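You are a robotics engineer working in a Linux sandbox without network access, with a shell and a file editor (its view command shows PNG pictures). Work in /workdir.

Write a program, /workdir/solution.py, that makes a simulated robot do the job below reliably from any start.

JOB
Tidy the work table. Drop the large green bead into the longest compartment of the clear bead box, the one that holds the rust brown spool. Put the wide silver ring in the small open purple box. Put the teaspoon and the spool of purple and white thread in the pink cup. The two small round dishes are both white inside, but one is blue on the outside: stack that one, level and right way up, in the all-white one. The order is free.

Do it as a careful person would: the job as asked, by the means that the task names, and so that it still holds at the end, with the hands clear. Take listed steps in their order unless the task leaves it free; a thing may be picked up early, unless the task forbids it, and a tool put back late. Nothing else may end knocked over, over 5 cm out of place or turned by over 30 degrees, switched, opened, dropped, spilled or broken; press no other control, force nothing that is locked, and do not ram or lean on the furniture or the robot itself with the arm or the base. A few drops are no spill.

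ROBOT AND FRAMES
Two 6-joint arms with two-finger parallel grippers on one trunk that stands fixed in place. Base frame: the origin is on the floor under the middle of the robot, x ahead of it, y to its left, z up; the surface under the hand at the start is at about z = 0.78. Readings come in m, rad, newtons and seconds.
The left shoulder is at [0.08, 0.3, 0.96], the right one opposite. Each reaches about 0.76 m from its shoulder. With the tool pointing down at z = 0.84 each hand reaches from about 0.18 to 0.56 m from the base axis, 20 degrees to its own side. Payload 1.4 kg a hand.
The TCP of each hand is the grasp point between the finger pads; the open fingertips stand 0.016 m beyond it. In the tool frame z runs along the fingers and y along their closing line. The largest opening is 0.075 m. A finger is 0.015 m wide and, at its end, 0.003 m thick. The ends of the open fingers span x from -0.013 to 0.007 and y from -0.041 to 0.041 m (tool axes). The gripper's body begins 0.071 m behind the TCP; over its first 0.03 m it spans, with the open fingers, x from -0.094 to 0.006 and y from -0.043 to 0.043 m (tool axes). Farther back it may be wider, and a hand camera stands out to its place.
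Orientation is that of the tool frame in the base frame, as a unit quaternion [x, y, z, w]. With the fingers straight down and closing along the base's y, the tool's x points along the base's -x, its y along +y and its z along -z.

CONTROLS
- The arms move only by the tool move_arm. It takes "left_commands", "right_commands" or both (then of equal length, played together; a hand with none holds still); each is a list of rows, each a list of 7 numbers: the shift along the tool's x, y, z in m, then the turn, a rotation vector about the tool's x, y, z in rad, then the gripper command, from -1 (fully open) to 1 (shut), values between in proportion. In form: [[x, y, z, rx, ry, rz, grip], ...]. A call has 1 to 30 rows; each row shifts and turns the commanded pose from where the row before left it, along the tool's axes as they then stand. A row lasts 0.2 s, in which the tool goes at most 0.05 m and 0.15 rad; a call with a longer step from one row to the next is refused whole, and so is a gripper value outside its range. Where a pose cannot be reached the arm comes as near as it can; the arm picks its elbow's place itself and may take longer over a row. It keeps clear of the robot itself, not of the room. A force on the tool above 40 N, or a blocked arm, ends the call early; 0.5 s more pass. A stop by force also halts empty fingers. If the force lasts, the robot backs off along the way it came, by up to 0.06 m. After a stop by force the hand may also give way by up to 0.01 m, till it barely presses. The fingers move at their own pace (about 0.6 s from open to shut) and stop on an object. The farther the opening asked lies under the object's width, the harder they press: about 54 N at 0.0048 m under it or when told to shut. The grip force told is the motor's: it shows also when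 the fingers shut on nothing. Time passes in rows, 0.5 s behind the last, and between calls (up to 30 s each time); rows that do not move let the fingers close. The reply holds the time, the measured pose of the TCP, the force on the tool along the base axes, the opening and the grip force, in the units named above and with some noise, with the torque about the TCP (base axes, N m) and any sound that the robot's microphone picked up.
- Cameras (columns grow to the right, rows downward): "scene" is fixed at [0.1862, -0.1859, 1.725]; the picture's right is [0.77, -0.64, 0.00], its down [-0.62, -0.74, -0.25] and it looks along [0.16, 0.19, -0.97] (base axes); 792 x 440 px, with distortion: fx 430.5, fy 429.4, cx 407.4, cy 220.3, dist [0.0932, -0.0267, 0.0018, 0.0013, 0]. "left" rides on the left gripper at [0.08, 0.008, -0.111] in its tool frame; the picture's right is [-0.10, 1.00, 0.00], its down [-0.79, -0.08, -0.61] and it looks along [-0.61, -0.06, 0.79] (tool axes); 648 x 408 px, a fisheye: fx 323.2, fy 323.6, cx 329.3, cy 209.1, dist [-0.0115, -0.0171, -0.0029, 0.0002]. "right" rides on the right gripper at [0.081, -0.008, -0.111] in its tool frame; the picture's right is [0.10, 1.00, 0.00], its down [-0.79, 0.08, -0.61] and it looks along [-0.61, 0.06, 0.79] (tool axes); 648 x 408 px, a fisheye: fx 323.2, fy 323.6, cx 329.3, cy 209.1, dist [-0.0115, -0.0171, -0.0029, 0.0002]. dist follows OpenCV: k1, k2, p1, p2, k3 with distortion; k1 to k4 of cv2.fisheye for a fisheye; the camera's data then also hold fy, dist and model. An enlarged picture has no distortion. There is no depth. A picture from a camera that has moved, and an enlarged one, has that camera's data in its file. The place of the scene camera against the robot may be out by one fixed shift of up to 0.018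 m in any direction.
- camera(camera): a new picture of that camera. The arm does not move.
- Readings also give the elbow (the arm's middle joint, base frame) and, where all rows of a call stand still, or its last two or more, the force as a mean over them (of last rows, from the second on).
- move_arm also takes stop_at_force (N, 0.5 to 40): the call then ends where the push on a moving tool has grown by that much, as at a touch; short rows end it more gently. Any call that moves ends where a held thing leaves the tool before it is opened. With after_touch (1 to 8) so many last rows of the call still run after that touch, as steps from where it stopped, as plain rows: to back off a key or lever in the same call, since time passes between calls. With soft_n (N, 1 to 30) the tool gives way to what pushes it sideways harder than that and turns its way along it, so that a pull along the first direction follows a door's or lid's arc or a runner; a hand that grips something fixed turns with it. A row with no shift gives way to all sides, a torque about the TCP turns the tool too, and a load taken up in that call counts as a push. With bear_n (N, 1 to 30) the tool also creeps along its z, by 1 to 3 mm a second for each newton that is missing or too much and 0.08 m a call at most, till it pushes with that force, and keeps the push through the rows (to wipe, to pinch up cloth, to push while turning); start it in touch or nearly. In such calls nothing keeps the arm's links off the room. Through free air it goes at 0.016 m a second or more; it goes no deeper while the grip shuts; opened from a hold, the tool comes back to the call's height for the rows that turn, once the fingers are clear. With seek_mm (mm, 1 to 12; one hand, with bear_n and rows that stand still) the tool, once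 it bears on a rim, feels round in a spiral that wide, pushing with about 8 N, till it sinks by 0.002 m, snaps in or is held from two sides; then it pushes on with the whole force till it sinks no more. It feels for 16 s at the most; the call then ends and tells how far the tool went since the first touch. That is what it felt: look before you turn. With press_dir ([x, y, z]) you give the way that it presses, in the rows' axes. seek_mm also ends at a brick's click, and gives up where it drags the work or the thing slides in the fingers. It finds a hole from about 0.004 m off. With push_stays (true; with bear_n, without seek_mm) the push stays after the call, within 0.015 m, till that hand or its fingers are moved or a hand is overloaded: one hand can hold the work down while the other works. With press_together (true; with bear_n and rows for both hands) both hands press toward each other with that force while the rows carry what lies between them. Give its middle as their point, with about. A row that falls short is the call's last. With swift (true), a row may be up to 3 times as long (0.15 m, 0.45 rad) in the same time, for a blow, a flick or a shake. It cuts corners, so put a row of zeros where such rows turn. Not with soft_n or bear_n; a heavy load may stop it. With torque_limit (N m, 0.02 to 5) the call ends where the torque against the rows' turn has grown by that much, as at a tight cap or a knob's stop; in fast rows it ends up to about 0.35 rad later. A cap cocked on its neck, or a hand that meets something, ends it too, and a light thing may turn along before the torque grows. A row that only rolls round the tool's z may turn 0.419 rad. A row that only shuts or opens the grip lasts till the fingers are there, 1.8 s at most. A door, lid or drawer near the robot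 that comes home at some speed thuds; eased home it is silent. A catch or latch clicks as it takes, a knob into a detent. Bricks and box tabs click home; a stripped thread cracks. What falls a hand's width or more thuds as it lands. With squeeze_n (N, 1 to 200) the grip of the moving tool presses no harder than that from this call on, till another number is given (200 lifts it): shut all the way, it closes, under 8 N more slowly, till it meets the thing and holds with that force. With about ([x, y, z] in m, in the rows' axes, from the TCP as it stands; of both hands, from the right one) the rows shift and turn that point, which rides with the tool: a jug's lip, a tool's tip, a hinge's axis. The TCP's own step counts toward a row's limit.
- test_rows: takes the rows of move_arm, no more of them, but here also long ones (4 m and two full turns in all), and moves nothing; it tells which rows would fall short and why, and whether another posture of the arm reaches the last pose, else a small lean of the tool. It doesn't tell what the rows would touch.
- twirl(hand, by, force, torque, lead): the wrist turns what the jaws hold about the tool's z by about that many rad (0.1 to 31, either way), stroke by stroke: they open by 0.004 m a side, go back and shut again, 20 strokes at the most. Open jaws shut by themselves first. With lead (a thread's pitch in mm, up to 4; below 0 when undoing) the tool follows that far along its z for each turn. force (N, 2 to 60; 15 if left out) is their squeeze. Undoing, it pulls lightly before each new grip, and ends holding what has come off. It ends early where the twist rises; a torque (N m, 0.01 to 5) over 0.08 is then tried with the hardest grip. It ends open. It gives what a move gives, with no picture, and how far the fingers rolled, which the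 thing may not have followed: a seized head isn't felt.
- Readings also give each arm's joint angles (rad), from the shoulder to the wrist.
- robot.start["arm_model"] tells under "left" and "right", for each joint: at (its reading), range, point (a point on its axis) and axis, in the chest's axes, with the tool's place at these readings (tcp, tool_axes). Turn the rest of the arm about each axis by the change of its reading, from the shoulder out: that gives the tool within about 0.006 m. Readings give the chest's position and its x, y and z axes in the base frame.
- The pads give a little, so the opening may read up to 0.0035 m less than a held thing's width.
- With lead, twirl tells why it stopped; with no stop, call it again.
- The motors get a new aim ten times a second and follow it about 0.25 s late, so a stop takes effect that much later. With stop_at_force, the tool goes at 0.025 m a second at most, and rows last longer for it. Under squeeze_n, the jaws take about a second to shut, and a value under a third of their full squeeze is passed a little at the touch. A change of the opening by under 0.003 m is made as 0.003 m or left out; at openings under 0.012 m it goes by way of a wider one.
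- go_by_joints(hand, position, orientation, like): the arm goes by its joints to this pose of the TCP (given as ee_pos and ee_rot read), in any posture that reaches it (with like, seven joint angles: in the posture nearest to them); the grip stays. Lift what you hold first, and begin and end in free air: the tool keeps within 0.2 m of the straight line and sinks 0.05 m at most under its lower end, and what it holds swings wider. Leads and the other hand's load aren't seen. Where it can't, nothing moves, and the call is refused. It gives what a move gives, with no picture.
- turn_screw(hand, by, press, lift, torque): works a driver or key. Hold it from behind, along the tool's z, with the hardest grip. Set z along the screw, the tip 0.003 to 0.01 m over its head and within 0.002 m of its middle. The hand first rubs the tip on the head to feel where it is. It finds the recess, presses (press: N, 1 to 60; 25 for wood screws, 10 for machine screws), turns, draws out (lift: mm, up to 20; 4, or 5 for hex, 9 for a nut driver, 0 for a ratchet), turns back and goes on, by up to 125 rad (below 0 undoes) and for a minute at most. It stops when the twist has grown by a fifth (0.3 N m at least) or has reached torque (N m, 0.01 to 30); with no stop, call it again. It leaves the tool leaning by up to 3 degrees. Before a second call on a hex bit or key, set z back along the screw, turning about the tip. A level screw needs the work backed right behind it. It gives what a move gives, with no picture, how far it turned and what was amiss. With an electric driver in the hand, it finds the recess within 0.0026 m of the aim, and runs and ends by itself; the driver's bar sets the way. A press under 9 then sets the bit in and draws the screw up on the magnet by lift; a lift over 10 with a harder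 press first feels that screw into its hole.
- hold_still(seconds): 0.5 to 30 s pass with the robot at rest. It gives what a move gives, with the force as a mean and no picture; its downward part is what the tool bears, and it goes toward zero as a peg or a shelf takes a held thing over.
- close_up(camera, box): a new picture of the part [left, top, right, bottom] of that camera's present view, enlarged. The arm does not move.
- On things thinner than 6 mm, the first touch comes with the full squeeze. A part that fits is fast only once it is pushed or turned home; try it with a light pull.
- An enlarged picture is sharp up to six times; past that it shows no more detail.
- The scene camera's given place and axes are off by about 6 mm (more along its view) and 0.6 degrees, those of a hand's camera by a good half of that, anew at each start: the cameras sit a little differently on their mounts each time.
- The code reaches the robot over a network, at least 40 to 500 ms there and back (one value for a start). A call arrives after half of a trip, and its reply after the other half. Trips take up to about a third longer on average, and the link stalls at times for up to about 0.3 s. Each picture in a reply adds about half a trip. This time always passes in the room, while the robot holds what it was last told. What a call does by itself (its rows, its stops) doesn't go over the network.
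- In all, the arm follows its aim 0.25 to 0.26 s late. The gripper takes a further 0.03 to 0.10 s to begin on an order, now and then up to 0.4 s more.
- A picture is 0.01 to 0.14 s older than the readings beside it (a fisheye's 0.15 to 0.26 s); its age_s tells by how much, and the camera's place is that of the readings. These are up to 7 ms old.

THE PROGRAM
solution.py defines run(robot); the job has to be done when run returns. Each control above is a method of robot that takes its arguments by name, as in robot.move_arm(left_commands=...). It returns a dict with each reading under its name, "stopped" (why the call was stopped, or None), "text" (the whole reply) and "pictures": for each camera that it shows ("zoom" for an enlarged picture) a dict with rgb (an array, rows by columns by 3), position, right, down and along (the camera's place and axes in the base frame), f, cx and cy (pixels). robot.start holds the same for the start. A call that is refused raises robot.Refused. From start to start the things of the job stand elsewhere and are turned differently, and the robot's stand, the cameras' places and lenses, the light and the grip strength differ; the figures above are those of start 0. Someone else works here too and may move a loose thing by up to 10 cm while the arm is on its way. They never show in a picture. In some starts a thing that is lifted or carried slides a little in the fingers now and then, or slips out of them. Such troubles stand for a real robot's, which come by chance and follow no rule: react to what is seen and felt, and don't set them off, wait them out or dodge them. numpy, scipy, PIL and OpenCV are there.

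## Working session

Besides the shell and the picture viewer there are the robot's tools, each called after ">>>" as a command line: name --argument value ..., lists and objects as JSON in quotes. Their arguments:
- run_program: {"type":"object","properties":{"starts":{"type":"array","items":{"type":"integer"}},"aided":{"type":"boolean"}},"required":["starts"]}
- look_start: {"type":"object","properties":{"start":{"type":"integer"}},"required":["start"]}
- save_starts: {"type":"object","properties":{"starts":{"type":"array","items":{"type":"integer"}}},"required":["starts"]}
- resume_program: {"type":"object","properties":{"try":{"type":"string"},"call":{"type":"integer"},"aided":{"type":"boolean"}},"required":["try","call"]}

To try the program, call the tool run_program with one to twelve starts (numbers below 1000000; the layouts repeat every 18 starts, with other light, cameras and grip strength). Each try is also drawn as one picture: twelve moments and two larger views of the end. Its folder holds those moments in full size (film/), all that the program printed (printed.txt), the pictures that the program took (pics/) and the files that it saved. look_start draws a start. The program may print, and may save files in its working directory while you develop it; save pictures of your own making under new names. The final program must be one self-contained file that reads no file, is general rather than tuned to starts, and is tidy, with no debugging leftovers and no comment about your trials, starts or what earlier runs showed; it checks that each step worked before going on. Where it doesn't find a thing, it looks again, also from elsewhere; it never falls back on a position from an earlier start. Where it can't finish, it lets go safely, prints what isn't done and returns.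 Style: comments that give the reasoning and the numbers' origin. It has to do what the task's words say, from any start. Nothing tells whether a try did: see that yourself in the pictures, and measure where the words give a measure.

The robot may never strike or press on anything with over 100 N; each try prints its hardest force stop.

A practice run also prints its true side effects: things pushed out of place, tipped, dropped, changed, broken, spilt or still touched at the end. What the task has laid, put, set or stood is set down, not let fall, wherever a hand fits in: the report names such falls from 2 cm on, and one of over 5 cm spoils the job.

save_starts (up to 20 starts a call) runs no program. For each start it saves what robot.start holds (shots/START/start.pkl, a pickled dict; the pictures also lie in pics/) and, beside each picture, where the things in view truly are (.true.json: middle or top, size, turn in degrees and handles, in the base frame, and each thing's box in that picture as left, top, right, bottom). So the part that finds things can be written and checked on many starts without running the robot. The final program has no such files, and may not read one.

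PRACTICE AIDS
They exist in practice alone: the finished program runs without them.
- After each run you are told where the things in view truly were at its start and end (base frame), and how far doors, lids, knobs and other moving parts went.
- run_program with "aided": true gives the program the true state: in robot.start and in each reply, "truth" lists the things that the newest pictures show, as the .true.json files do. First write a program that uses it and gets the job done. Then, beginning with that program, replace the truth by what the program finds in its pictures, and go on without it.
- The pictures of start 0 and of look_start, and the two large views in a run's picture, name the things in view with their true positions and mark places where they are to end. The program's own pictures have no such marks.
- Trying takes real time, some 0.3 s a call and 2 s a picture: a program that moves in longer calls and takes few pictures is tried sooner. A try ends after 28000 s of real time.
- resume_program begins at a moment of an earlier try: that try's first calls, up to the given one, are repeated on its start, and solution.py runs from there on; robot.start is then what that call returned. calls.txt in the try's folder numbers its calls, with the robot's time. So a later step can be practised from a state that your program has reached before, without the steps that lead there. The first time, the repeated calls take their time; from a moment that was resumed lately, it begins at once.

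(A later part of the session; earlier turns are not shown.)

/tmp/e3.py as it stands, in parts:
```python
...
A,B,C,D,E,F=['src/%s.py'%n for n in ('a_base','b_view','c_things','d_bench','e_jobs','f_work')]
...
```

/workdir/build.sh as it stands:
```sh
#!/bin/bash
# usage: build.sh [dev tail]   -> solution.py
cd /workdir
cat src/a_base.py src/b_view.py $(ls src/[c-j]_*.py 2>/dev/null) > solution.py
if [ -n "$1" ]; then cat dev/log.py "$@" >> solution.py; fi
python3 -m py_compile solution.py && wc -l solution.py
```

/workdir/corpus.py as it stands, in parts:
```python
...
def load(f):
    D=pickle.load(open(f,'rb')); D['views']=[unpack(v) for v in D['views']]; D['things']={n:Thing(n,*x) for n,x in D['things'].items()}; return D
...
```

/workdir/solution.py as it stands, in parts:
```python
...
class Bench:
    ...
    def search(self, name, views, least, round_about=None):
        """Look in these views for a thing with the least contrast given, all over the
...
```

```bash
cd /workdir; cp clean_043.py solution.py; for r in 424 425 416; do echo == $r; grep -B8 -A3 SETBACK runs/051_start$r/trace.txt | cut -c1-170; done; python3 - <<'E'
import glob,re,numpy as np
for pat in ('runs/04[025]_*','runs/051_*'):
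    M=[];F=[]
    for f in glob.glob(pat+'/trace.txt'):
        L=open(f).read().split('\n')
        for a,b in zip(L,L[1:]):
            if re.search(r'opening . \(0.0, ',b) and ' adv ' in a:
                M.append([float(x) for x in re.search(r'adv . \((.*?)\)',a).group(1).split()]); F.append(float(re.search(r'F \[(.*?)\]',a).group(1).split()[2]))
    M=np.array(M); print(pat,len(M),'miss rms',np.sqrt((M**2).mean(0)).round(2),'mean',M.mean(0).round(2),'Fz max',max(F))
E
```

```text
== 424
137 p43 257.5 DONE ring True ring [0.506 0.069 0.787] c0.64 s1.00 err(1.8 0.1 1.5)
139 p43 262.0 GRASP blue dish 11 right [ 0.651 -0.23   0.824] h0 t48 camz+74 cpu0
140 p43 263.2   opening r (0.02,) 0.0204 0.0 [ 0.2461 -0.5251  0.9799]
143 p44 266.7   look r (-1.7 -1.1 1.9)
143 p44 266.7 follow_up True blue dish [ 0.707 -0.234  0.827] c0.90 s1.00 err(-1.0 0.7 13.3)
144 p44 269.8   adv r (0.3 1.3 1.2) lead (1.9 -2.9 -3.7) z0.8501 F [-5.  0.  2.]
147 p46 271.6   look r (-1.3 -1.2 2.2)
147 p46 271.6 follow_up True blue dish [ 0.657 -0.232  0.827] c0.73 s0.84 err(2.5 -2.3 12.9)
147 p46 271.6 SETBACK in take the blue dish is not where it was
150 p46 278.2 find_again blue dish
153 p47 283.6   look r (-1.0 -1.8 -0.8)
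156 p48 286.5   look r (-1.2 0.4 3.0)
== 425
 48 p22  76.1 survey ring [0.333 0.352 0.785] c0.77 s1.00 err(1.0 1.6 1.5)
 48 p22  76.1 GRASP bead 1 left [0.435 0.183 0.797] h0 t0 camz+111 cpu6
 49 p22 107.1   opening l (0.036,) 0.036 0.1 [0.2504 0.5318 0.9797]
 52 p23 111.5   look l (0.6 0.8 0.4)
 52 p23 111.5 follow_up True bead [0.436 0.181 0.787] c0.98 s1.00 err(0.5 1.3 0.0)
 55 p23 116.4   adv l (-1.4 1.7 -1.8) lead (1.8 -1.3 0.1) z0.8348 F [-1.  0.  1.]
 56 p24 116.4   look l (0.1 0.6 0.6)
 56 p24 116.4 follow_up False bead [0.436 0.181 0.787] c0.98 s1.00 err(11.5 -59.7 0.0)
 56 p24 116.4 SETBACK in take the bead is not where it was
 59 p24 123.9 find_again bead
 62 p25 126.9   look l (0.5 1.3 0.7)
 65 p26 130.4   look l (-1.3 -0.2 0.3)
== 416
165 p48 303.9 DONE blue dish True blue dish [ 0.479 -0.3    0.815] c0.83 s0.00 err(4.0 -1.0 11.9)
167 p48 308.0 GRASP spool -inf right [ 0.505 -0.145  0.806] h48 t26 camz+63 cpu1
168 p48 309.8   opening r (0.056,) 0.056 0.1 [ 0.2475 -0.53    0.9828]
171 p49 313.4   look r (-1.1 -0.4 -0.3)
171 p49 313.4 follow_up True spool [ 0.524 -0.123  0.799] c0.90 s1.00 err(3.3 -0.7 0.0) 0
173 p49 317.7   adv r (0.2 1.7 0.6) lead (2.8 -0.5 -2.6) z0.8414 F [-4. -2.  0.]
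174 p50 317.7   look r (-1.0 -1.3 -0.4)
174 p50 317.7 follow_up True spool [ 0.479 -0.169  0.799] c0.68 s0.82 err(22.4 20.3 0.0) -2
174 p50 317.7 SETBACK in take the spool is not where it was
180 p51 328.8   look l (-0.6 1.4 -0.4)
183 p52 332.1   look l (-2.4 -0.0 -1.1)
183 p52 332.1 cup fallen? False
--
218 p59 389.2 HOLD unseen spool
218 p59 389.2 follow_up True cup [0.572 0.025 0.817] c0.93 s1.00 err(3.2 0.0 -0.5)
218 p59 389.2 PLACE spool -18 [0.581 0.025 0.866] h0 t70 camz-37 low0.796 held (21.1 -0.0 8.0) [-0.99  0.   -0.14] [ 0.13 -0.34 -0.93] c0.00 open 0.0378 (-50.6 -3.2 -12.8
221 p59 394.5   adv r (-0.2 1.1 0.9) lead (-0.9 -0.1 3.0) z0.9536 F [3. 2. 0.]
223 p59 397.4   adv r (-0.5 0.3 0.6) lead (1.9 1.5 18.3) z0.9319 F [ 6.  4. -1.]
226 p61 399.4   look r (0.0 0.0 0.0)
227 p62 399.4   look l (0.1 2.0 0.0)
227 p62 399.4 HOLD moved 52.1 turn 102.3 spool [0.632 0.025 0.93 ] c0.50 s0.98 err(-1.4 -3.0 5.8) -5 tilt 160 114
231 p62 409.8 SETBACK in put the spool cannot be put down as it is held
232 p62 411.1   prospect spool -inf right [ 0.439 -0.211  0.807] h22 t22 camz+76 cpu1
232 p62 411.1   prospect spool -0 right [ 0.511 -0.085  0.806] h-28 t27 camz+124 cpu2
235 p63 419.4   look r (-2.0 1.0 -0.7)
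runs/04[025]_* 46 miss rms [0.75 0.63 1.6 ] mean [ 0.05 -0.17 -0.86] Fz max 12.0
runs/051_* 21 miss rms [0.78 0.7  1.57] mean [-0.03  0.27 -0.95] Fz max 10.0
```

```bash
cd /workdir; ./build.sh; python3 unused.py; awk 'length>120' solution.py | wc -l; cp solution.py clean_052.py; cp -r src src_bak_052; diff clean_043.py clean_052.py
```

```text
2203 solution.py
def run 2186
arg grasps thing 1576
arg places bench 1579
arg places arm 1579
arg places held 1579
arg least_score bench 1582
arg in_hand bench 1586
arg in_hand arm 1586
arg in_hand view 1586
arg in_hand beside 1586
arg resting bench 1601
arg resting views 1601
arg places arm 1613
arg places arm 1652
arg places arm 1684
arg in_hand bench 1691
arg in_hand beside 1691
arg places arm 1744
arg in_hand view 1827
longest 120 0
0
1791c1791
<         along, camera, slant, aside = grid([-0.018, -0.026, -0.034], [-1, 1], SLANTS, rad([-10, 0, 10]))
---
>         along, camera, slant, aside = grid([-0.018, -0.026, -0.034], [-1, 1], SLANTS, rad([-10, -5, 0, 5, 10]))
1797c1797,1798
<         cost = 25 * np.abs(aside) - 150 * along + 20 * np.maximum(0.1 - slant, 0)
---
>         # The more the pads lean, the sooner they roll the flat handle onto its edge.
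>         cost = 30 * np.abs(aside) - 150 * along + 20 * np.maximum(0.1 - slant, 0)
2004c2005,2007
<         if not all(arm.advance(tcp + offset, axes, 0.04) for offset in (*grasp.way[1:], deeper * axes[:, 2])):
---
>         # The last centimetre is slow, since the fingertips may meet the hard table at its end.
>         legs = (grasp.way[1], 0.04), (grasp.way[2], 0.04), (deeper * axes[:, 2], 0.015)
>         if not all(arm.advance(tcp + offset, axes, speed) for offset, speed in legs):
```

>>> run_program --starts '[426,427,428,429,430,431]'

```text
start 426: the program ran to its end; ended at 519 s after 260 calls; force stops 0; side effects: none; picture: runs/052_start426/film.png
truly, at the start (base frame, m): large green ceramic bead middle [0.451, 0.171, 0.787], turned -69.0 degrees; long cell of the bead box top [0.61, 0.1, 0.786], turned -90.0 degrees; wide silver ring middle [0.323, 0.247, 0.783], turned -140.0 degrees; flat bracelet box middle [0.355, 0.168, 0.793], turned 62.0 degrees; bead spoon middle [0.372, 0.057, 0.787], turned -171.0 degrees; weighing cup middle [0.407, -0.092, 0.818], turned -142.0 degrees; spool of purple and white waxed thread middle [0.279, -0.033, 0.799], turned 144.0 degrees; dish for finished pieces middle [0.608, -0.185, 0.814], turned -90.0 degrees; trinket dish middle [0.369, -0.382, 0.792], turned 109.0 degrees; bead scale tare button middle [0.504, -0.24, 0.803], slid to -0.0 (shut 0.0, open 0.002); start key of the ultrasonic cleaner middle [0.533, -0.39, 0.831], slid to -0.0 (shut 0.0, open 0.002); silver flower link middle [0.559, 0.199, 0.789], turned -114.0 degrees; silver flower link middle [0.572, 0.206, 0.788], turned -42.0 degrees; silver flower link middle [0.558, 0.185, 0.787], turned -48.0 degrees; silver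 flower link middle [0.569, 0.195, 0.788], turned -70.0 degrees; ultrasonic cleaner middle [0.616, -0.39, 0.833], turned -90.0 degrees
truly, at the end (base frame, m): large green ceramic bead middle [0.616, 0.037, 0.793], turned 9.0 degrees; long cell of the bead box top [0.61, 0.1, 0.786], turned -90.0 degrees; wide silver ring middle [0.354, 0.167, 0.786], turned -18.0 degrees; flat bracelet box middle [0.355, 0.168, 0.793], turned 62.0 degrees; bead spoon middle [0.431, -0.106, 0.853], turned 131.0 degrees; weighing cup middle [0.407, -0.092, 0.818], turned -142.0 degrees; spool of purple and white waxed thread middle [0.405, -0.093, 0.829], turned 131.0 degrees; dish for finished pieces middle [0.368, -0.386, 0.803], turned -133.0 degrees; trinket dish middle [0.369, -0.381, 0.792], turned 110.0 degrees; lid middle [0.515, -0.54, 0.874], turned -90.0 degrees; lid middle [0.515, -0.635, 0.874], turned -90.0 degrees; jar of wooden beads middle [0.515, -0.54, 0.829], turned -90.0 degrees; jar of turquoise glass beads middle [0.515, -0.635, 0.829], turned -90.0 degrees; start key of the ultrasonic cleaner middle [0.533, -0.39, 0.831], slid to -0.0 (shut 0.0, open 0.002); lid of the ultrasonic cleaner middle [0.629, -0.39, 0.89], turned to -0.0 degrees (shut 0.0, open 102.0); ultrasonic cleaner middle [0.616, -0.39, 0.833], turned -90.0 degrees
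truly, parts that move: bead scale tare button slides from 0 (shut) to 2 (open) mm: -0 at the start, -0 to -0 on the way, -0 at the end; start key of the ultrasonic cleaner slides from 0 (shut) to 2 (open) mm: -0 at the start, -0 to -0 on the way, -0 at the end; lid of the ultrasonic cleaner turns from 0 (shut) to 102 (open) degrees: -0 at the start, -0 to -0 on the way, -0 at the end; start key of the UV lamp slides from 0 (shut) to 2 (open) mm: -0 at the start, -0 to -0 on the way, -0 at the end; tray of the UV lamp slides from 0 (shut) to 92 (open) mm: 0 at the start, 0 to 0 on the way, 0 at the end
The bead is in the bead box.
The ring is in the purple box.
The blue dish is in the white dish.
The spool is in the cup.
The spoon is in the cup.

start 427: the program ran to its end; ended at 427 s after 265 calls; force stops 0; side effects: none; picture: runs/052_start427/film.png
truly, at the start (base frame, m): large green ceramic bead middle [0.592, 0.038, 0.787], turned 128.0 degrees; long cell of the bead box top [0.76, 0.1, 0.786], turned -90.0 degrees; wide silver ring middle [0.583, 0.325, 0.783], turned 5.0 degrees; flat bracelet box middle [0.433, 0.162, 0.793], turned 172.0 degrees; bead spoon middle [0.436, 0.055, 0.787], turned -20.0 degrees; weighing cup middle [0.494, -0.125, 0.818], turned -9.0 degrees; spool of purple and white waxed thread middle [0.399, -0.017, 0.799], turned -176.0 degrees; dish for finished pieces middle [0.758, -0.185, 0.814], turned -90.0 degrees; trinket dish middle [0.463, -0.292, 0.792], turned -112.0 degrees; bead scale tare button middle [0.654, -0.24, 0.803], slid to -0.0 (shut 0.0, open 0.002); start key of the ultrasonic cleaner middle [0.683, -0.39, 0.831], slid to -0.0 (shut 0.0, open 0.002); silver flower link middle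 [0.709, 0.199, 0.789], turned -114.0 degrees; silver flower link middle [0.711, 0.207, 0.787], turned -10.0 degrees; silver flower link middle [0.708, 0.185, 0.787], turned -48.0 degrees; silver flower link middle [0.722, 0.206, 0.788], turned -42.0 degrees; silver flower link middle [0.719, 0.195, 0.788], turned -70.0 degrees
truly, at the end (base frame, m): large green ceramic bead middle [0.75, 0.037, 0.793], turned -119.0 degrees; long cell of the bead box top [0.76, 0.1, 0.786], turned -90.0 degrees; wide silver ring middle [0.433, 0.161, 0.786], turned 61.0 degrees; flat bracelet box middle [0.433, 0.162, 0.793], turned 171.0 degrees; bead spoon middle [0.494, -0.09, 0.851], turned -97.0 degrees; weighing cup middle [0.494, -0.125, 0.818], turned -9.0 degrees; spool of purple and white waxed thread middle [0.495, -0.128, 0.829], turned -53.0 degrees; dish for finished pieces middle [0.468, -0.292, 0.803], turned -83.0 degrees; trinket dish middle [0.463, -0.292, 0.792], turned -112.0 degrees; brass bangle middle [0.48, 0.7, 0.784], turned -90.0 degrees; lid middle [0.665, -0.54, 0.874], turned -90.0 degrees; lid middle [0.665, -0.635, 0.874], turned -90.0 degrees; jar of wooden beads middle [0.665, -0.54, 0.829], turned -90.0 degrees
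truly, parts that move: bead scale tare button slides from 0 (shut) to 2 (open) mm: -0 at the start, -0 to -0 on the way, -0 at the end; start key of the ultrasonic cleaner slides from 0 (shut) to 2 (open) mm: -0 at the start, -0 to -0 on the way, -0 at the end; lid of the ultrasonic cleaner turns from 0 (shut) to 102 (open) degrees: -0 at the start, -0 to -0 on the way, -0 at the end; start key of the UV lamp slides from 0 (shut) to 2 (open) mm: -0 at the start, -0 to -0 on the way, -0 at the end
The bead is in the bead box.
The ring is in the purple box.
The blue dish is in the white dish.
The spool is in the cup.
The spoon is in the cup.

start 428: the program ran to its end; ended at 441 s after 279 calls; force stops 0; side effects: none; picture: runs/052_start428/film.png
truly, at the start (base frame, m): large green ceramic bead middle [0.487, 0.258, 0.787], turned 49.0 degrees; long cell of the bead box top [0.71, 0.1, 0.786], turned -90.0 degrees; wide silver ring middle [0.481, 0.342, 0.783], turned -96.0 degrees; flat bracelet box middle [0.368, 0.238, 0.793], turned -141.0 degrees; bead spoon middle [0.333, 0.055, 0.787], turned -116.0 degrees; weighing cup middle [0.504, -0.018, 0.818], turned 162.0 degrees; spool of purple and white waxed thread middle [0.342, -0.162, 0.799], turned -157.0 degrees; dish for finished pieces middle [0.708, -0.185, 0.814], turned -90.0 degrees; trinket dish middle [0.41, -0.343, 0.792], turned -133.0 degrees; bead scale tare button middle [0.604, -0.24, 0.803], slid to -0.0 (shut 0.0, open 0.002); start key of the ultrasonic cleaner middle [0.633, -0.39, 0.831], slid to -0.0 (shut 0.0, open 0.002); silver flower link middle [0.659, 0.199, 0.789], turned -114.0 degrees; silver flower link middle [0.658, 0.185, 0.787], turned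 -48.0 degrees; silver flower link middle [0.672, 0.206, 0.788], turned -42.0 degrees; lid middle [0.615, -0.54, 0.874], turned -90.0 degrees; ultrasonic cleaner middle [0.716, -0.39, 0.833], turned -90.0 degrees
truly, at the end (base frame, m): large green ceramic bead middle [0.71, 0.027, 0.795], turned 85.0 degrees; long cell of the bead box top [0.71, 0.1, 0.786], turned -90.0 degrees; wide silver ring middle [0.366, 0.241, 0.786], turned -66.0 degrees; flat bracelet box middle [0.368, 0.238, 0.793], turned -141.0 degrees; bead spoon middle [0.523, -0.04, 0.853], turned 133.0 degrees; weighing cup middle [0.504, -0.018, 0.818], turned 162.0 degrees; spool of purple and white waxed thread middle [0.502, -0.016, 0.829], turned 144.0 degrees; dish for finished pieces middle [0.409, -0.345, 0.803], turned -173.0 degrees; trinket dish middle [0.409, -0.341, 0.792], turned -134.0 degrees; brass bangle middle [0.43, 0.7, 0.784], turned -90.0 degrees; lid middle [0.615, -0.54, 0.874], turned -90.0 degrees; lid middle [0.615, -0.635, 0.874], turned -90.0 degrees; jar of wooden beads middle [0.615, -0.54, 0.829], turned -90.0 degrees; jar of turquoise glass beads middle [0.615, -0.635, 0.829], turned -90.0 degrees; start key of the ultrasonic cleaner middle [0.633, -0.39, 0.831], slid to -0.0 (shut 0.0, open 0.002); start key of the UV lamp middle [0.665, 0.525, 0.869], slid to -0.0 (shut 0.0, open 0.002)
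truly, parts that move: bead scale tare button slides from 0 (shut) to 2 (open) mm: -0 at the start, -0 to -0 on the way, -0 at the end; start key of the ultrasonic cleaner slides from 0 (shut) to 2 (open) mm: -0 at the start, -0 to -0 on the way, -0 at the end; lid of the ultrasonic cleaner turns from 0 (shut) to 102 (open) degrees: -0 at the start, -0 to -0 on the way, -0 at the end; start key of the UV lamp slides from 0 (shut) to 2 (open) mm: -0 at the start, -0 to -0 on the way, -0 at the end; tray of the UV lamp slides from 0 (shut) to 92 (open) mm: 0 at the start, 0 to 0 on the way, 0 at the end
The bead is in the bead box.
The ring is in the purple box.
The blue dish is in the white dish.
The spool is in the cup.
The spoon is in the cup.

start 429: the program ran to its end; ended at 557 s after 351 calls; force stops 0; side effects: none; picture: runs/052_start429/film.png
truly, at the start (base frame, m): large green ceramic bead middle [0.514, 0.074, 0.787], turned -24.0 degrees; long cell of the bead box top [0.71, 0.1, 0.786], turned -90.0 degrees; wide silver ring middle [0.378, 0.309, 0.783], turned 52.0 degrees; flat bracelet box middle [0.395, 0.224, 0.793], turned 94.0 degrees; bead spoon middle [0.47, 0.104, 0.787], turned -90.0 degrees; weighing cup middle [0.386, 0.006, 0.818], turned 154.0 degrees; spool of purple and white waxed thread middle [0.423, -0.129, 0.799], turned 178.0 degrees; dish for finished pieces middle [0.708, -0.185, 0.814], turned -90.0 degrees; trinket dish middle [0.374, -0.335, 0.792], turned 14.0 degrees; bead scale tare button middle [0.604, -0.24, 0.803], slid to -0.0 (shut 0.0, open 0.002); start key of the ultrasonic cleaner middle [0.633, -0.39, 0.831], slid to -0.0 (shut 0.0, open 0.002); silver flower link middle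 [0.661, 0.207, 0.787], turned -10.0 degrees; silver flower link middle [0.659, 0.199, 0.789], turned -114.0 degrees; silver flower link middle [0.658, 0.185, 0.787], turned -48.0 degrees; silver flower link middle [0.672, 0.206, 0.788], turned -42.0 degrees; silver flower link middle [0.669, 0.195, 0.788], turned -70.0 degrees
truly, at the end (base frame, m): large green ceramic bead middle [0.72, 0.078, 0.793], turned -57.0 degrees; long cell of the bead box top [0.71, 0.1, 0.786], turned -90.0 degrees; wide silver ring middle [0.394, 0.223, 0.786], turned 53.0 degrees; flat bracelet box middle [0.395, 0.224, 0.793], turned 94.0 degrees; bead spoon middle [0.413, -0.01, 0.852], turned 149.0 degrees; weighing cup middle [0.386, 0.006, 0.818], turned 154.0 degrees; spool of purple and white waxed thread middle [0.384, 0.008, 0.829], turned 114.0 degrees; dish for finished pieces middle [0.374, -0.34, 0.803], turned -168.0 degrees; trinket dish middle [0.374, -0.335, 0.792], turned 14.0 degrees; lid middle [0.615, -0.54, 0.874], turned -90.0 degrees; lid middle [0.615, -0.635, 0.874], turned -90.0 degrees; jar of wooden beads middle [0.615, -0.54, 0.829], turned -90.0 degrees; jar of turquoise glass beads middle [0.615, -0.635, 0.829], turned -90.0 degrees; start key of the ultrasonic cleaner middle [0.633, -0.39, 0.831], slid to -0.0 (shut 0.0, open 0.002)
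truly, parts that move: bead scale tare button slides from 0 (shut) to 2 (open) mm: -0 at the start, -0 to -0 on the way, -0 at the end; start key of the ultrasonic cleaner slides from 0 (shut) to 2 (open) mm: -0 at the start, -0 to -0 on the way, -0 at the end; lid of the ultrasonic cleaner turns from 0 (shut) to 102 (open) degrees: -0 at the start, -0 to -0 on the way, -0 at the end; start key of the UV lamp slides from 0 (shut) to 2 (open) mm: -0 at the start, -0 to -0 on the way, -0 at the end
Setback with the spoon: the left arm was stopped: stopped in row 7 (left hand): the held thing left the tool; the commanded pose is now the measured one.
Setback with the spoon: the spoon is not where it was.
The bead is in the bead box.
The ring is in the purple box.
The blue dish is in the white dish.
The spool is in the cup.
The spoon is in the cup.

start 430: the program ran to its end; ended at 585 s after 310 calls; force stops 0; side effects: none; picture: runs/052_start430/film.png
truly, at the start (base frame, m): large green ceramic bead middle [0.383, -0.016, 0.787], turned -50.0 degrees; long cell of the bead box top [0.61, 0.05, 0.786], turned -90.0 degrees; wide silver ring middle [0.324, 0.167, 0.783], turned -6.0 degrees; flat bracelet box middle [0.244, 0.176, 0.793], turned -98.0 degrees; bead spoon middle [0.228, 0.013, 0.787], turned 84.0 degrees; weighing cup middle [0.371, -0.103, 0.818], turned 13.0 degrees; spool of purple and white waxed thread middle [0.259, -0.117, 0.799], turned 135.0 degrees; dish for finished pieces middle [0.608, -0.235, 0.814], turned -90.0 degrees; trinket dish middle [0.26, -0.262, 0.792], turned 37.0 degrees; bead scale tare button middle [0.504, -0.29, 0.803], slid to -0.0 (shut 0.0, open 0.002); bead scale middle [0.59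, -0.235, 0.793], turned -90.0 degrees; silver flower link middle [0.559, 0.149, 0.789], turned -114.0 degrees; start key of the UV lamp middle [0.565, 0.475, 0.869], slid to -0.0 (shut 0.0, open 0.002); silver flower link middle [0.572, 0.156, 0.788], turned -42.0 degrees; silver flower link middle [0.558, 0.135, 0.787], turned -48.0 degrees; silver flower link middle [0.569, 0.145, 0.788], turned -70.0 degrees
truly, at the end (base frame, m): large green ceramic bead middle [0.618, -0.007, 0.793], turned -140.0 degrees; long cell of the bead box top [0.61, 0.05, 0.786], turned -90.0 degrees; wide silver ring middle [0.243, 0.176, 0.786], turned 159.0 degrees; flat bracelet box middle [0.244, 0.176, 0.793], turned -98.0 degrees; bead spoon middle [0.365, -0.085, 0.853], turned 169.0 degrees; weighing cup middle [0.371, -0.101, 0.818], turned 13.0 degrees; spool of purple and white waxed thread middle [0.374, -0.108, 0.829], turned 59.0 degrees; dish for finished pieces middle [0.259, -0.258, 0.803], turned 15.0 degrees; trinket dish middle [0.261, -0.262, 0.792], turned 33.0 degrees; brass bangle middle [0.33, 0.65, 0.784], turned -90.0 degrees; lid middle [0.515, -0.59, 0.874], turned -90.0 degrees; jar of wooden beads middle [0.515, -0.59, 0.829], turned -90.0 degrees; start key of the ultrasonic cleaner middle [0.533, -0.44, 0.831], slid to -0.0 (shut 0.0, open 0.002); lid middle [0.515, -0.685, 0.874], turned -90.0 degrees; start key of the UV lamp middle [0.565, 0.475, 0.869], slid to -0.0 (shut 0.0, open 0.002); mould of pink resin gel middle [0.505, 0.65, 0.788], turned -90.0 degrees
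truly, parts that move: bead scale tare button slides from 0 (shut) to 2 (open) mm: -0 at the start, -0 to -0 on the way, -0 at the end; start key of the UV lamp slides from 0 (shut) to 2 (open) mm: -0 at the start, -0 to -0 on the way, -0 at the end; lid of the ultrasonic cleaner turns from 0 (shut) to 102 (open) degrees: -0 at the start, -0 to -0 on the way, -0 at the end; start key of the ultrasonic cleaner slides from 0 (shut) to 2 (open) mm: -0 at the start, -0 to -0 on the way, -0 at the end; tray of the UV lamp slides from 0 (shut) to 92 (open) mm: 0 at the start, 0 to 0 on the way, 0 at the end
Setback with the spool: the spool is not where it was.
The bead is in the bead box.
The ring is in the purple box.
The blue dish is in the white dish.
The spool is in the cup.
The spoon is in the cup.

start 431: the program ran to its end; ended at 560 s after 290 calls; force stops 0; side effects: none; picture: runs/052_start431/film.png
truly, at the start (base frame, m): large green ceramic bead middle [0.557, 0.214, 0.787], turned 175.0 degrees; long cell of the bead box top [0.76, 0.1, 0.786], turned -90.0 degrees; wide silver ring middle [0.508, 0.235, 0.783], turned 111.0 degrees; flat bracelet box middle [0.405, 0.16, 0.793], turned 103.0 degrees; bead spoon middle [0.419, 0.067, 0.787], turned 180.0 degrees; weighing cup middle [0.461, -0.023, 0.818], turned -165.0 degrees; spool of purple and white waxed thread middle [0.459, -0.134, 0.799], turned 87.0 degrees; dish for finished pieces middle [0.758, -0.185, 0.814], turned -90.0 degrees; trinket dish middle [0.474, -0.33, 0.792], turned 62.0 degrees; bead scale tare button middle [0.654, -0.24, 0.803], slid to -0.0 (shut 0.0, open 0.002); start key of the ultrasonic cleaner middle [0.683, -0.39, 0.831], slid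 to -0.0 (shut 0.0, open 0.002); silver flower link middle [0.709, 0.199, 0.789], turned -114.0 degrees; silver flower link middle [0.711, 0.207, 0.787], turned -10.0 degrees; silver flower link middle [0.708, 0.185, 0.787], turned -48.0 degrees; silver flower link middle [0.722, 0.206, 0.788], turned -42.0 degrees; silver flower link middle [0.719, 0.195, 0.788], turned -70.0 degrees
truly, at the end (base frame, m): large green ceramic bead middle [0.751, -0.004, 0.795], turned -164.0 degrees; long cell of the bead box top [0.76, 0.1, 0.786], turned -90.0 degrees; wide silver ring middle [0.404, 0.163, 0.786], turned 141.0 degrees; flat bracelet box middle [0.405, 0.16, 0.793], turned 103.0 degrees; bead spoon middle [0.459, -0.054, 0.853], turned 76.0 degrees; weighing cup middle [0.461, -0.023, 0.818], turned -165.0 degrees; spool of purple and white waxed thread middle [0.462, -0.02, 0.829], turned 86.0 degrees; dish for finished pieces middle [0.476, -0.334, 0.803], turned -141.0 degrees; trinket dish middle [0.474, -0.33, 0.792], turned 62.0 degrees; brass bangle middle [0.48, 0.7, 0.784], turned -90.0 degrees; lid middle [0.665, -0.54, 0.874], turned -90.0 degrees; lid middle [0.665, -0.635, 0.874], turned -90.0 degrees; jar of wooden beads middle [0.665, -0.54, 0.829], turned -90.0 degrees
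truly, parts that move: bead scale tare button slides from 0 (shut) to 2 (open) mm: -0 at the start, -0 to -0 on the way, -0 at the end; start key of the ultrasonic cleaner slides from 0 (shut) to 2 (open) mm: -0 at the start, -0 to -0 on the way, -0 at the end; lid of the ultrasonic cleaner turns from 0 (shut) to 102 (open) degrees: -0 at the start, -0 to -0 on the way, -0 at the end; start key of the UV lamp slides from 0 (shut) to 2 (open) mm: -0 at the start, -0 to -0 on the way, -0 at the end
The bead is in the bead box.
The ring is in the purple box.
The blue dish is in the white dish.
The spool is in the cup.
The spoon is in the cup.
```

>>> run_program --starts '[432,433,434,435,436,437]'

```text
start 432: the program ran to its end; ended at 575 s after 286 calls; force stops 0; side effects: none; picture: runs/053_start432/film.png
truly, at the start (base frame, m): large green ceramic bead middle [0.419, 0.223, 0.787], turned -47.0 degrees; long cell of the bead box top [0.66, 0.15, 0.786], turned -90.0 degrees; wide silver ring middle [0.439, 0.352, 0.783], turned 33.0 degrees; flat bracelet box middle [0.338, 0.222, 0.793], turned -162.0 degrees; bead spoon middle [0.318, 0.094, 0.787], turned -19.0 degrees; weighing cup middle [0.462, -0.003, 0.818], turned -85.0 degrees; spool of purple and white waxed thread middle [0.334, -0.011, 0.799], turned 95.0 degrees; dish for finished pieces middle [0.658, -0.135, 0.814], turned -90.0 degrees; trinket dish middle [0.338, -0.169, 0.792], turned -166.0 degrees; start key of the ultrasonic cleaner middle [0.583, -0.34, 0.831], slid to -0.0 (shut 0.0, open 0.002); bead scale tare button middle [0.554, -0.19, 0.803], slid to -0.0 (shut 0.0, open 0.002); silver flower link middle [0.609, 0.249, 0.789], turned -114.0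 degrees; silver flower link middle [0.608, 0.235, 0.787], turned -48.0 degrees; silver flower link middle [0.619, 0.245, 0.788], turned -70.0 degrees; silver flower link middle [0.622, 0.256, 0.788], turned -42.0 degrees; lid middle [0.565, -0.49, 0.874], turned -90.0 degrees
truly, at the end (base frame, m): large green ceramic bead middle [0.666, 0.091, 0.793], turned 13.0 degrees; long cell of the bead box top [0.66, 0.15, 0.786], turned -90.0 degrees; wide silver ring middle [0.337, 0.224, 0.786], turned 47.0 degrees; flat bracelet box middle [0.338, 0.222, 0.793], turned -162.0 degrees; bead spoon middle [0.492, -0.005, 0.853], turned -180.0 degrees; weighing cup middle [0.462, -0.003, 0.818], turned -85.0 degrees; spool of purple and white waxed thread middle [0.461, -0.003, 0.829], turned -37.0 degrees; dish for finished pieces middle [0.337, -0.17, 0.803], turned -38.0 degrees; trinket dish middle [0.336, -0.174, 0.792], turned -168.0 degrees; brass bangle middle [0.38, 0.75, 0.784], turned -90.0 degrees; lid middle [0.565, -0.49, 0.874], turned -90.0 degrees; lid middle [0.565, -0.585, 0.874], turned -90.0 degrees; jar of wooden beads middle [0.565, -0.49, 0.829], turned -90.0 degrees; jar of turquoise glass beads middle [0.565, -0.585, 0.829], turned -90.0 degrees; start key of the UV lamp middle [0.615, 0.575, 0.869], slid to -0.0 (shut 0.0, open 0.002); start key of the ultrasonic cleaner middle [0.583, -0.34, 0.831], slid to -0.0 (shut 0.0, open 0.002)
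truly, parts that move: start key of the ultrasonic cleaner slides from 0 (shut) to 2 (open) mm: -0 at the start, -0 to -0 on the way, -0 at the end; bead scale tare button slides from 0 (shut) to 2 (open) mm: -0 at the start, -0 to -0 on the way, -0 at the end; lid of the ultrasonic cleaner turns from 0 (shut) to 102 (open) degrees: -0 at the start, -0 to -0 on the way, -0 at the end; start key of the UV lamp slides from 0 (shut) to 2 (open) mm: -0 at the start, -0 to -0 on the way, -0 at the end; tray of the UV lamp slides from 0 (shut) to 92 (open) mm: 0 at the start, 0 to 0 on the way, 0 at the end
Setback with the spool: the right arm was stopped: stopped in row 6 (right hand): the held thing left the tool; the commanded pose is now the measured one.
The bead is in the bead box.
The ring is in the purple box.
The blue dish is in the white dish.
The spool is in the cup.
The spoon is in the cup.

start 433: the program ran to its end; ended at 460 s after 280 calls; force stops 0; side effects: none; picture: runs/053_start433/film.png
truly, at the start (base frame, m): large green ceramic bead middle [0.443, 0.047, 0.787], turned -102.0 degrees; long cell of the bead box top [0.66, 0.1, 0.786], turned -90.0 degrees; wide silver ring middle [0.458, 0.284, 0.783], turned -92.0 degrees; flat bracelet box middle [0.374, 0.21, 0.793], turned -48.0 degrees; bead spoon middle [0.312, 0.058, 0.787], turned 5.0 degrees; weighing cup middle [0.436, -0.024, 0.818], turned 176.0 degrees; spool of purple and white waxed thread middle [0.333, -0.04, 0.799], turned 86.0 degrees; dish for finished pieces middle [0.658, -0.185, 0.814], turned -90.0 degrees; trinket dish middle [0.392, -0.229, 0.792], turned -148.0 degrees; bead scale tare button middle [0.554, -0.24, 0.803], slid to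 -0.0 (shut 0.0, open 0.002); start key of the ultrasonic cleaner middle [0.583, -0.39, 0.831], slid to -0.0 (shut 0.0, open 0.002); silver flower link middle [0.611, 0.207, 0.787], turned -10.0 degrees; silver flower link middle [0.609, 0.199, 0.789], turned -114.0 degrees; silver flower link middle [0.608, 0.185, 0.787], turned -48.0 degrees; silver flower link middle [0.622, 0.206, 0.788], turned -42.0 degrees; silver flower link middle [0.619, 0.195, 0.788], turned -70.0 degrees
truly, at the end (base frame, m): large green ceramic bead middle [0.65, -0.003, 0.795], turned -96.0 degrees; long cell of the bead box top [0.66, 0.1, 0.786], turned -90.0 degrees; wide silver ring middle [0.374, 0.211, 0.786], turned -46.0 degrees; flat bracelet box middle [0.374, 0.21, 0.793], turned -48.0 degrees; bead spoon middle [0.427, -0.057, 0.852], turned 80.0 degrees; weighing cup middle [0.436, -0.024, 0.818], turned 176.0 degrees; spool of purple and white waxed thread middle [0.435, -0.021, 0.829], turned -174.0 degrees; dish for finished pieces middle [0.394, -0.225, 0.803], turned -54.0 degrees; trinket dish middle [0.392, -0.229, 0.792], turned -148.0 degrees; brass bangle middle [0.38, 0.7, 0.784], turned -90.0 degrees; lid middle [0.565, -0.54, 0.874], turned -90.0 degrees; lid middle [0.565, -0.635, 0.874], turned -90.0 degrees; jar of wooden beads middle [0.565, -0.54, 0.829], turned -90.0 degrees; jar of turquoise glass beads middle [0.565, -0.635, 0.829], turned -90.0 degrees; start key of the UV lamp middle [0.615, 0.525, 0.869], slid to -0.0 (shut 0.0, open 0.002); start key of the ultrasonic cleaner middle [0.583, -0.39, 0.831], slid to -0.0 (shut 0.0, open 0.002)
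truly, parts that move: bead scale tare button slides from 0 (shut) to 2 (open) mm: -0 at the start, -0 to -0 on the way, -0 at the end; start key of the ultrasonic cleaner slides from 0 (shut) to 2 (open) mm: -0 at the start, -0 to -0 on the way, -0 at the end; lid of the ultrasonic cleaner turns from 0 (shut) to 102 (open) degrees: -0 at the start, -0 to -0 on the way, -0 at the end; start key of the UV lamp slides from 0 (shut) to 2 (open) mm: -0 at the start, -0 to -0 on the way, -0 at the end; tray of the UV lamp slides from 0 (shut) to 92 (open) mm: 0 at the start, 0 to 0 on the way, 0 at the end
Setback with the bead: the bead is not where it was.
The bead is in the bead box.
The ring is in the purple box.
The blue dish is in the white dish.
The spool is in the cup.
The spoon is in the cup.

start 434: the program ran to its end; ended at 459 s after 262 calls; force stops 0; side effects: none; picture: runs/053_start434/film.png
truly, at the start (base frame, m): large green ceramic bead middle [0.487, 0.198, 0.787], turned 96.0 degrees; long cell of the bead box top [0.76, 0.1, 0.786], turned -90.0 degrees; wide silver ring middle [0.432, 0.172, 0.783], turned 0.0 degrees; flat bracelet box middle [0.435, 0.266, 0.793], turned 1.0 degrees; bead spoon middle [0.403, -0.077, 0.787], turned -110.0 degrees; weighing cup middle [0.569, 0.025, 0.818], turned 58.0 degrees; spool of purple and white waxed thread middle [0.521, -0.122, 0.799], turned 48.0 degrees; dish for finished pieces middle [0.758, -0.185, 0.814], turned -90.0 degrees; trinket dish middle [0.47, -0.299, 0.792], turned -92.0 degrees; bead scale tare button middle [0.654, -0.24, 0.803], slid to -0.0 (shut 0.0, open 0.002); start key of the ultrasonic cleaner middle [0.683, -0.39, 0.831], slid to -0.0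 (shut 0.0, open 0.002); silver flower link middle [0.709, 0.199, 0.789], turned -114.0 degrees; silver flower link middle [0.708, 0.185, 0.787], turned -48.0 degrees; silver flower link middle [0.722, 0.206, 0.788], turned -42.0 degrees; silver flower link middle [0.719, 0.195, 0.788], turned -70.0 degrees; lid middle [0.665, -0.54, 0.874], turned -90.0 degrees
truly, at the end (base frame, m): large green ceramic bead middle [0.769, 0.077, 0.795], turned 66.0 degrees; long cell of the bead box top [0.76, 0.1, 0.786], turned -90.0 degrees; wide silver ring middle [0.435, 0.265, 0.786], turned 179.0 degrees; flat bracelet box middle [0.435, 0.266, 0.793], turned 1.0 degrees; bead spoon middle [0.579, -0.002, 0.853], turned 106.0 degrees; weighing cup middle [0.569, 0.025, 0.818], turned 58.0 degrees; spool of purple and white waxed thread middle [0.568, 0.027, 0.829], turned 120.0 degrees; dish for finished pieces middle [0.474, -0.298, 0.803], turned -80.0 degrees; trinket dish middle [0.47, -0.299, 0.792], turned -91.0 degrees; lid middle [0.665, -0.54, 0.874], turned -90.0 degrees; lid middle [0.665, -0.635, 0.874], turned -90.0 degrees; jar of wooden beads middle [0.665, -0.54, 0.829], turned -90.0 degrees
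truly, parts that move: bead scale tare button slides from 0 (shut) to 2 (open) mm: -0 at the start, -0 to -0 on the way, -0 at the end; start key of the ultrasonic cleaner slides from 0 (shut) to 2 (open) mm: -0 at the start, -0 to -0 on the way, -0 at the end; lid of the ultrasonic cleaner turns from 0 (shut) to 102 (open) degrees: -0 at the start, -0 to -0 on the way, -0 at the end
The bead is in the bead box.
The ring is in the purple box.
The blue dish is in the white dish.
The spool is in the cup.
The spoon is in the cup.

start 435: the program ran to its end; ended at 596 s after 347 calls; force stops 0; side effects: none; picture: runs/053_start435/film.png
truly, at the start (base frame, m): large green ceramic bead middle [0.524, 0.173, 0.787], turned -119.0 degrees; long cell of the bead box top [0.71, 0.05, 0.786], turned -90.0 degrees; wide silver ring middle [0.464, 0.306, 0.783], turned -63.0 degrees; flat bracelet box middle [0.387, 0.19, 0.793], turned 83.0 degrees; bead spoon middle [0.396, 0.009, 0.787], turned -178.0 degrees; weighing cup middle [0.507, -0.092, 0.818], turned -94.0 degrees; spool of purple and white waxed thread middle [0.407, -0.144, 0.799], turned 104.0 degrees; dish for finished pieces middle [0.708, -0.235, 0.814], turned -90.0 degrees; trinket dish middle [0.448, -0.39, 0.792], turned 179.0 degrees; bead scale tare button middle [0.604, -0.29, 0.803], slid to -0.0 (shut 0.0, open 0.002); start key of the ultrasonic cleaner middle [0.633, -0.44, 0.831], slid to -0.0 (shut 0.0, open 0.002); bead scale middle [0.69, -0.235, 0.793], turned -90.0 degrees; silver flower link middle [0.659, 0.149, 0.789], turned -114.0 degrees; silver flower link middle [0.658, 0.135, 0.787], turned -48.0 degrees; silver flower link middle [0.672, 0.156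, 0.788], turned -42.0 degrees; ultrasonic cleaner middle [0.716, -0.44, 0.833], turned -90.0 degrees
truly, at the end (base frame, m): large green ceramic bead middle [0.714, 0.019, 0.793], turned -91.0 degrees; long cell of the bead box top [0.71, 0.05, 0.786], turned -90.0 degrees; wide silver ring middle [0.386, 0.194, 0.786], turned -62.0 degrees; flat bracelet box middle [0.387, 0.19, 0.793], turned 83.0 degrees; bead spoon middle [0.522, -0.124, 0.851], turned 120.0 degrees; weighing cup middle [0.507, -0.092, 0.818], turned -94.0 degrees; spool of purple and white waxed thread middle [0.505, -0.087, 0.829], turned 112.0 degrees; dish for finished pieces middle [0.444, -0.388, 0.803], turned -117.0 degrees; trinket dish middle [0.439, -0.388, 0.792], turned -180.0 degrees; lid middle [0.615, -0.59, 0.874], turned -90.0 degrees; jar of wooden beads middle [0.615, -0.59, 0.829], turned -90.0 degrees; lid middle [0.615, -0.685, 0.874], turned -90.0 degrees; start key of the ultrasonic cleaner middle [0.633, -0.44, 0.831], slid to -0.0 (shut 0.0, open 0.002); jar of turquoise glass beads middle [0.615, -0.685, 0.829], turned -90.0 degrees
truly, parts that move: bead scale tare button slides from 0 (shut) to 2 (open) mm: -0 at the start, -0 to -0 on the way, -0 at the end; start key of the ultrasonic cleaner slides from 0 (shut) to 2 (open) mm: -0 at the start, -0 to -0 on the way, -0 at the end; lid of the ultrasonic cleaner turns from 0 (shut) to 102 (open) degrees: -0 at the start, -0 to -0 on the way, -0 at the end; tray of the UV lamp slides from 0 (shut) to 92 (open) mm: 0 at the start, 0 to 0 on the way, 0 at the end; start key of the UV lamp slides from 0 (shut) to 2 (open) mm: -0 at the start, -0 to -0 on the way, -0 at the end
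Setback with the blue dish: the right arm was stopped: stopped in row 5 (right hand): the held thing left the tool; the commanded pose is now the measured one.
Setback with the blue dish: the right arm was stopped: stopped in row 9 (right hand): the held thing left the tool; the commanded pose is now the measured one.
Setback with the spool: the right arm was stopped: stopped in row 7 (right hand): the held thing left the tool; the commanded pose is now the measured one.
The bead is in the bead box.
The ring is in the purple box.
The blue dish is in the white dish.
The spool is in the cup.
The spoon is in the cup.

start 436: the program ran to its end; ended at 441 s after 254 calls; force stops 0; side effects: none; picture: runs/053_start436/film.png
truly, at the start (base frame, m): large green ceramic bead middle [0.376, 0.097, 0.787], turned 56.0 degrees; long cell of the bead box top [0.66, 0.1, 0.786], turned -90.0 degrees; wide silver ring middle [0.336, 0.225, 0.783], turned -59.0 degrees; flat bracelet box middle [0.419, 0.222, 0.793], turned -177.0 degrees; bead spoon middle [0.286, 0.058, 0.787], turned 58.0 degrees; weighing cup middle [0.449, -0.061, 0.818], turned -78.0 degrees; spool of purple and white waxed thread middle [0.296, -0.082, 0.799], turned -116.0 degrees; dish for finished pieces middle [0.658, -0.185, 0.814], turned -90.0 degrees; trinket dish middle [0.336, -0.27, 0.792], turned 107.0 degrees; bead scale tare button middle [0.554, -0.24, 0.803], slid to -0.0 (shut 0.0, open 0.002); silver flower link middle [0.609, 0.199, 0.789], turned -114.0 degrees; silver flower link middle [0.608, 0.185, 0.787], turned -48.0 degrees; silver flower link middle [0.622, 0.206, 0.788], turned -42.0 degrees; silver flower link middle [0.619, 0.195, 0.788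], turned -70.0 degrees; ultrasonic cleaner middle [0.666, -0.39, 0.833], turned -90.0 degrees; bead scale middle [0.64, -0.185, 0.793], turned -90.0 degrees
truly, at the end (base frame, m): large green ceramic bead middle [0.666, 0.067, 0.795], turned -113.0 degrees; long cell of the bead box top [0.66, 0.1, 0.786], turned -90.0 degrees; wide silver ring middle [0.421, 0.222, 0.786], turned 134.0 degrees; flat bracelet box middle [0.419, 0.222, 0.793], turned -177.0 degrees; bead spoon middle [0.478, -0.083, 0.85], turned 128.0 degrees; weighing cup middle [0.449, -0.061, 0.818], turned -78.0 degrees; spool of purple and white waxed thread middle [0.444, -0.059, 0.829], turned 137.0 degrees; dish for finished pieces middle [0.335, -0.274, 0.803], turned -38.0 degrees; trinket dish middle [0.33, -0.276, 0.792], turned 113.0 degrees; brass bangle middle [0.38, 0.7, 0.784], turned -90.0 degrees; lid middle [0.565, -0.54, 0.874], turned -90.0 degrees; lid middle [0.565, -0.635, 0.874], turned -90.0 degrees; jar of wooden beads middle [0.565, -0.54, 0.829], turned -90.0 degrees; jar of turquoise glass beads middle [0.565, -0.635, 0.829], turned -90.0 degrees; start key of the UV lamp middle [0.615, 0.525, 0.869], slid to -0.0 (shut 0.0, open 0.002); start key of the ultrasonic cleaner middle [0.583, -0.39, 0.831], slid to -0.0 (shut 0.0, open 0.002)
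truly, parts that move: bead scale tare button slides from 0 (shut) to 2 (open) mm: -0 at the start, -0 to -0 on the way, -0 at the end; lid of the ultrasonic cleaner turns from 0 (shut) to 102 (open) degrees: -0 at the start, -0 to -0 on the way, -0 at the end; start key of the ultrasonic cleaner slides from 0 (shut) to 2 (open) mm: -0 at the start, -0 to -0 on the way, -0 at the end; start key of the UV lamp slides from 0 (shut) to 2 (open) mm: -0 at the start, -0 to -0 on the way, -0 at the end; tray of the UV lamp slides from 0 (shut) to 92 (open) mm: 0 at the start, 0 to 0 on the way, 0 at the end
The bead is in the bead box.
The ring is in the purple box.
The blue dish is in the white dish.
The spool is in the cup.
The spoon is in the cup.

start 437: the program ran to its end; ended at 455 s after 266 calls; force stops 0; side effects: none; picture: runs/053_start437/film.png
truly, at the start (base frame, m): large green ceramic bead middle [0.539, 0.157, 0.787], turned 3.0 degrees; long cell of the bead box top [0.71, 0.15, 0.786], turned -90.0 degrees; wide silver ring middle [0.537, 0.288, 0.783], turned 168.0 degrees; flat bracelet box middle [0.38, 0.332, 0.793], turned 102.0 degrees; bead spoon middle [0.393, 0.09, 0.787], turned -43.0 degrees; weighing cup middle [0.496, -0.07, 0.818], turned 136.0 degrees; spool of purple and white waxed thread middle [0.351, -0.159, 0.799], turned 84.0 degrees; dish for finished pieces middle [0.708, -0.135, 0.814], turned -90.0 degrees; trinket dish middle [0.526, -0.332, 0.792], turned -110.0 degrees; start key of the ultrasonic cleaner middle [0.633, -0.34, 0.831], slid to -0.0 (shut 0.0, open 0.002); bead scale tare button middle [0.604, -0.19, 0.803], slid to -0.0 (shut 0.0, open 0.002); silver flower link middle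 [0.659, 0.249, 0.789], turned -114.0 degrees; silver flower link middle [0.658, 0.235, 0.787], turned -48.0 degrees; lid middle [0.615, -0.49, 0.874], turned -90.0 degrees; jar of wooden beads middle [0.615, -0.49, 0.829], turned -90.0 degrees; ultrasonic cleaner middle [0.716, -0.34, 0.833], turned -90.0 degrees
truly, at the end (base frame, m): large green ceramic bead middle [0.698, 0.12, 0.795], turned -77.0 degrees; long cell of the bead box top [0.71, 0.15, 0.786], turned -90.0 degrees; wide silver ring middle [0.381, 0.331, 0.786], turned -12.0 degrees; flat bracelet box middle [0.38, 0.332, 0.793], turned 102.0 degrees; bead spoon middle [0.491, -0.034, 0.85], turned -93.0 degrees; weighing cup middle [0.496, -0.07, 0.818], turned 136.0 degrees; spool of purple and white waxed thread middle [0.502, -0.075, 0.829], turned -98.0 degrees; dish for finished pieces middle [0.53, -0.334, 0.803], turned -126.0 degrees; trinket dish middle [0.526, -0.332, 0.792], turned -111.0 degrees; brass bangle middle [0.43, 0.75, 0.784], turned -90.0 degrees; lid middle [0.615, -0.49, 0.874], turned -90.0 degrees; lid middle [0.615, -0.585, 0.874], turned -90.0 degrees; jar of wooden beads middle [0.615, -0.49, 0.829], turned -90.0 degrees; jar of turquoise glass beads middle [0.615, -0.585, 0.829], turned -90.0 degrees; start key of the UV lamp middle [0.665, 0.575, 0.869], slid to -0.0 (shut 0.0, open 0.002); start key of the ultrasonic cleaner middle [0.633, -0.34, 0.831], slid to -0.0 (shut 0.0, open 0.002)
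truly, parts that move: start key of the ultrasonic cleaner slides from 0 (shut) to 2 (open) mm: -0 at the start, -0 to -0 on the way, -0 at the end; bead scale tare button slides from 0 (shut) to 2 (open) mm: -0 at the start, -0 to -0 on the way, -0 at the end; lid of the ultrasonic cleaner turns from 0 (shut) to 102 (open) degrees: -0 at the start, -0 to -0 on the way, -0 at the end; start key of the UV lamp slides from 0 (shut) to 2 (open) mm: -0 at the start, -0 to -0 on the way, -0 at the end; tray of the UV lamp slides from 0 (shut) to 92 (open) mm: 0 at the start, 0 to 0 on the way, 0 at the end
Setback with the bead: the bead is not where it was.
The bead is in the bead box.
The ring is in the purple box.
The blue dish is in the white dish.
The spool is in the cup.
The spoon is in the cup.
```

```bash
cd /workdir; grep -n "CASE_HALF =\|CELL_Y\b.*=\|CELL_HALF.*=" solution.py | head -3; python3 - <<'E'
import json
d=json.load(open([f for f in __import__('glob').glob('shots/17/pics/*scene*.true.json')][0]))
d=d['things'] if isinstance(d,dict) else d
print([t for t in d if 'cell' in t['name']])
E
```

```text
797:CASE_HALF, CASE_HEIGHT, CELL_Y, CELL_HALF = np.array([0.121, 0.086]), 0.038, -0.0215, 0.020
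[{'name': 'long cell of the bead box', 'top': [0.76, 0.1, 0.786], 'size': [0.23, 0.04], 'yaw': -90.0}]
```

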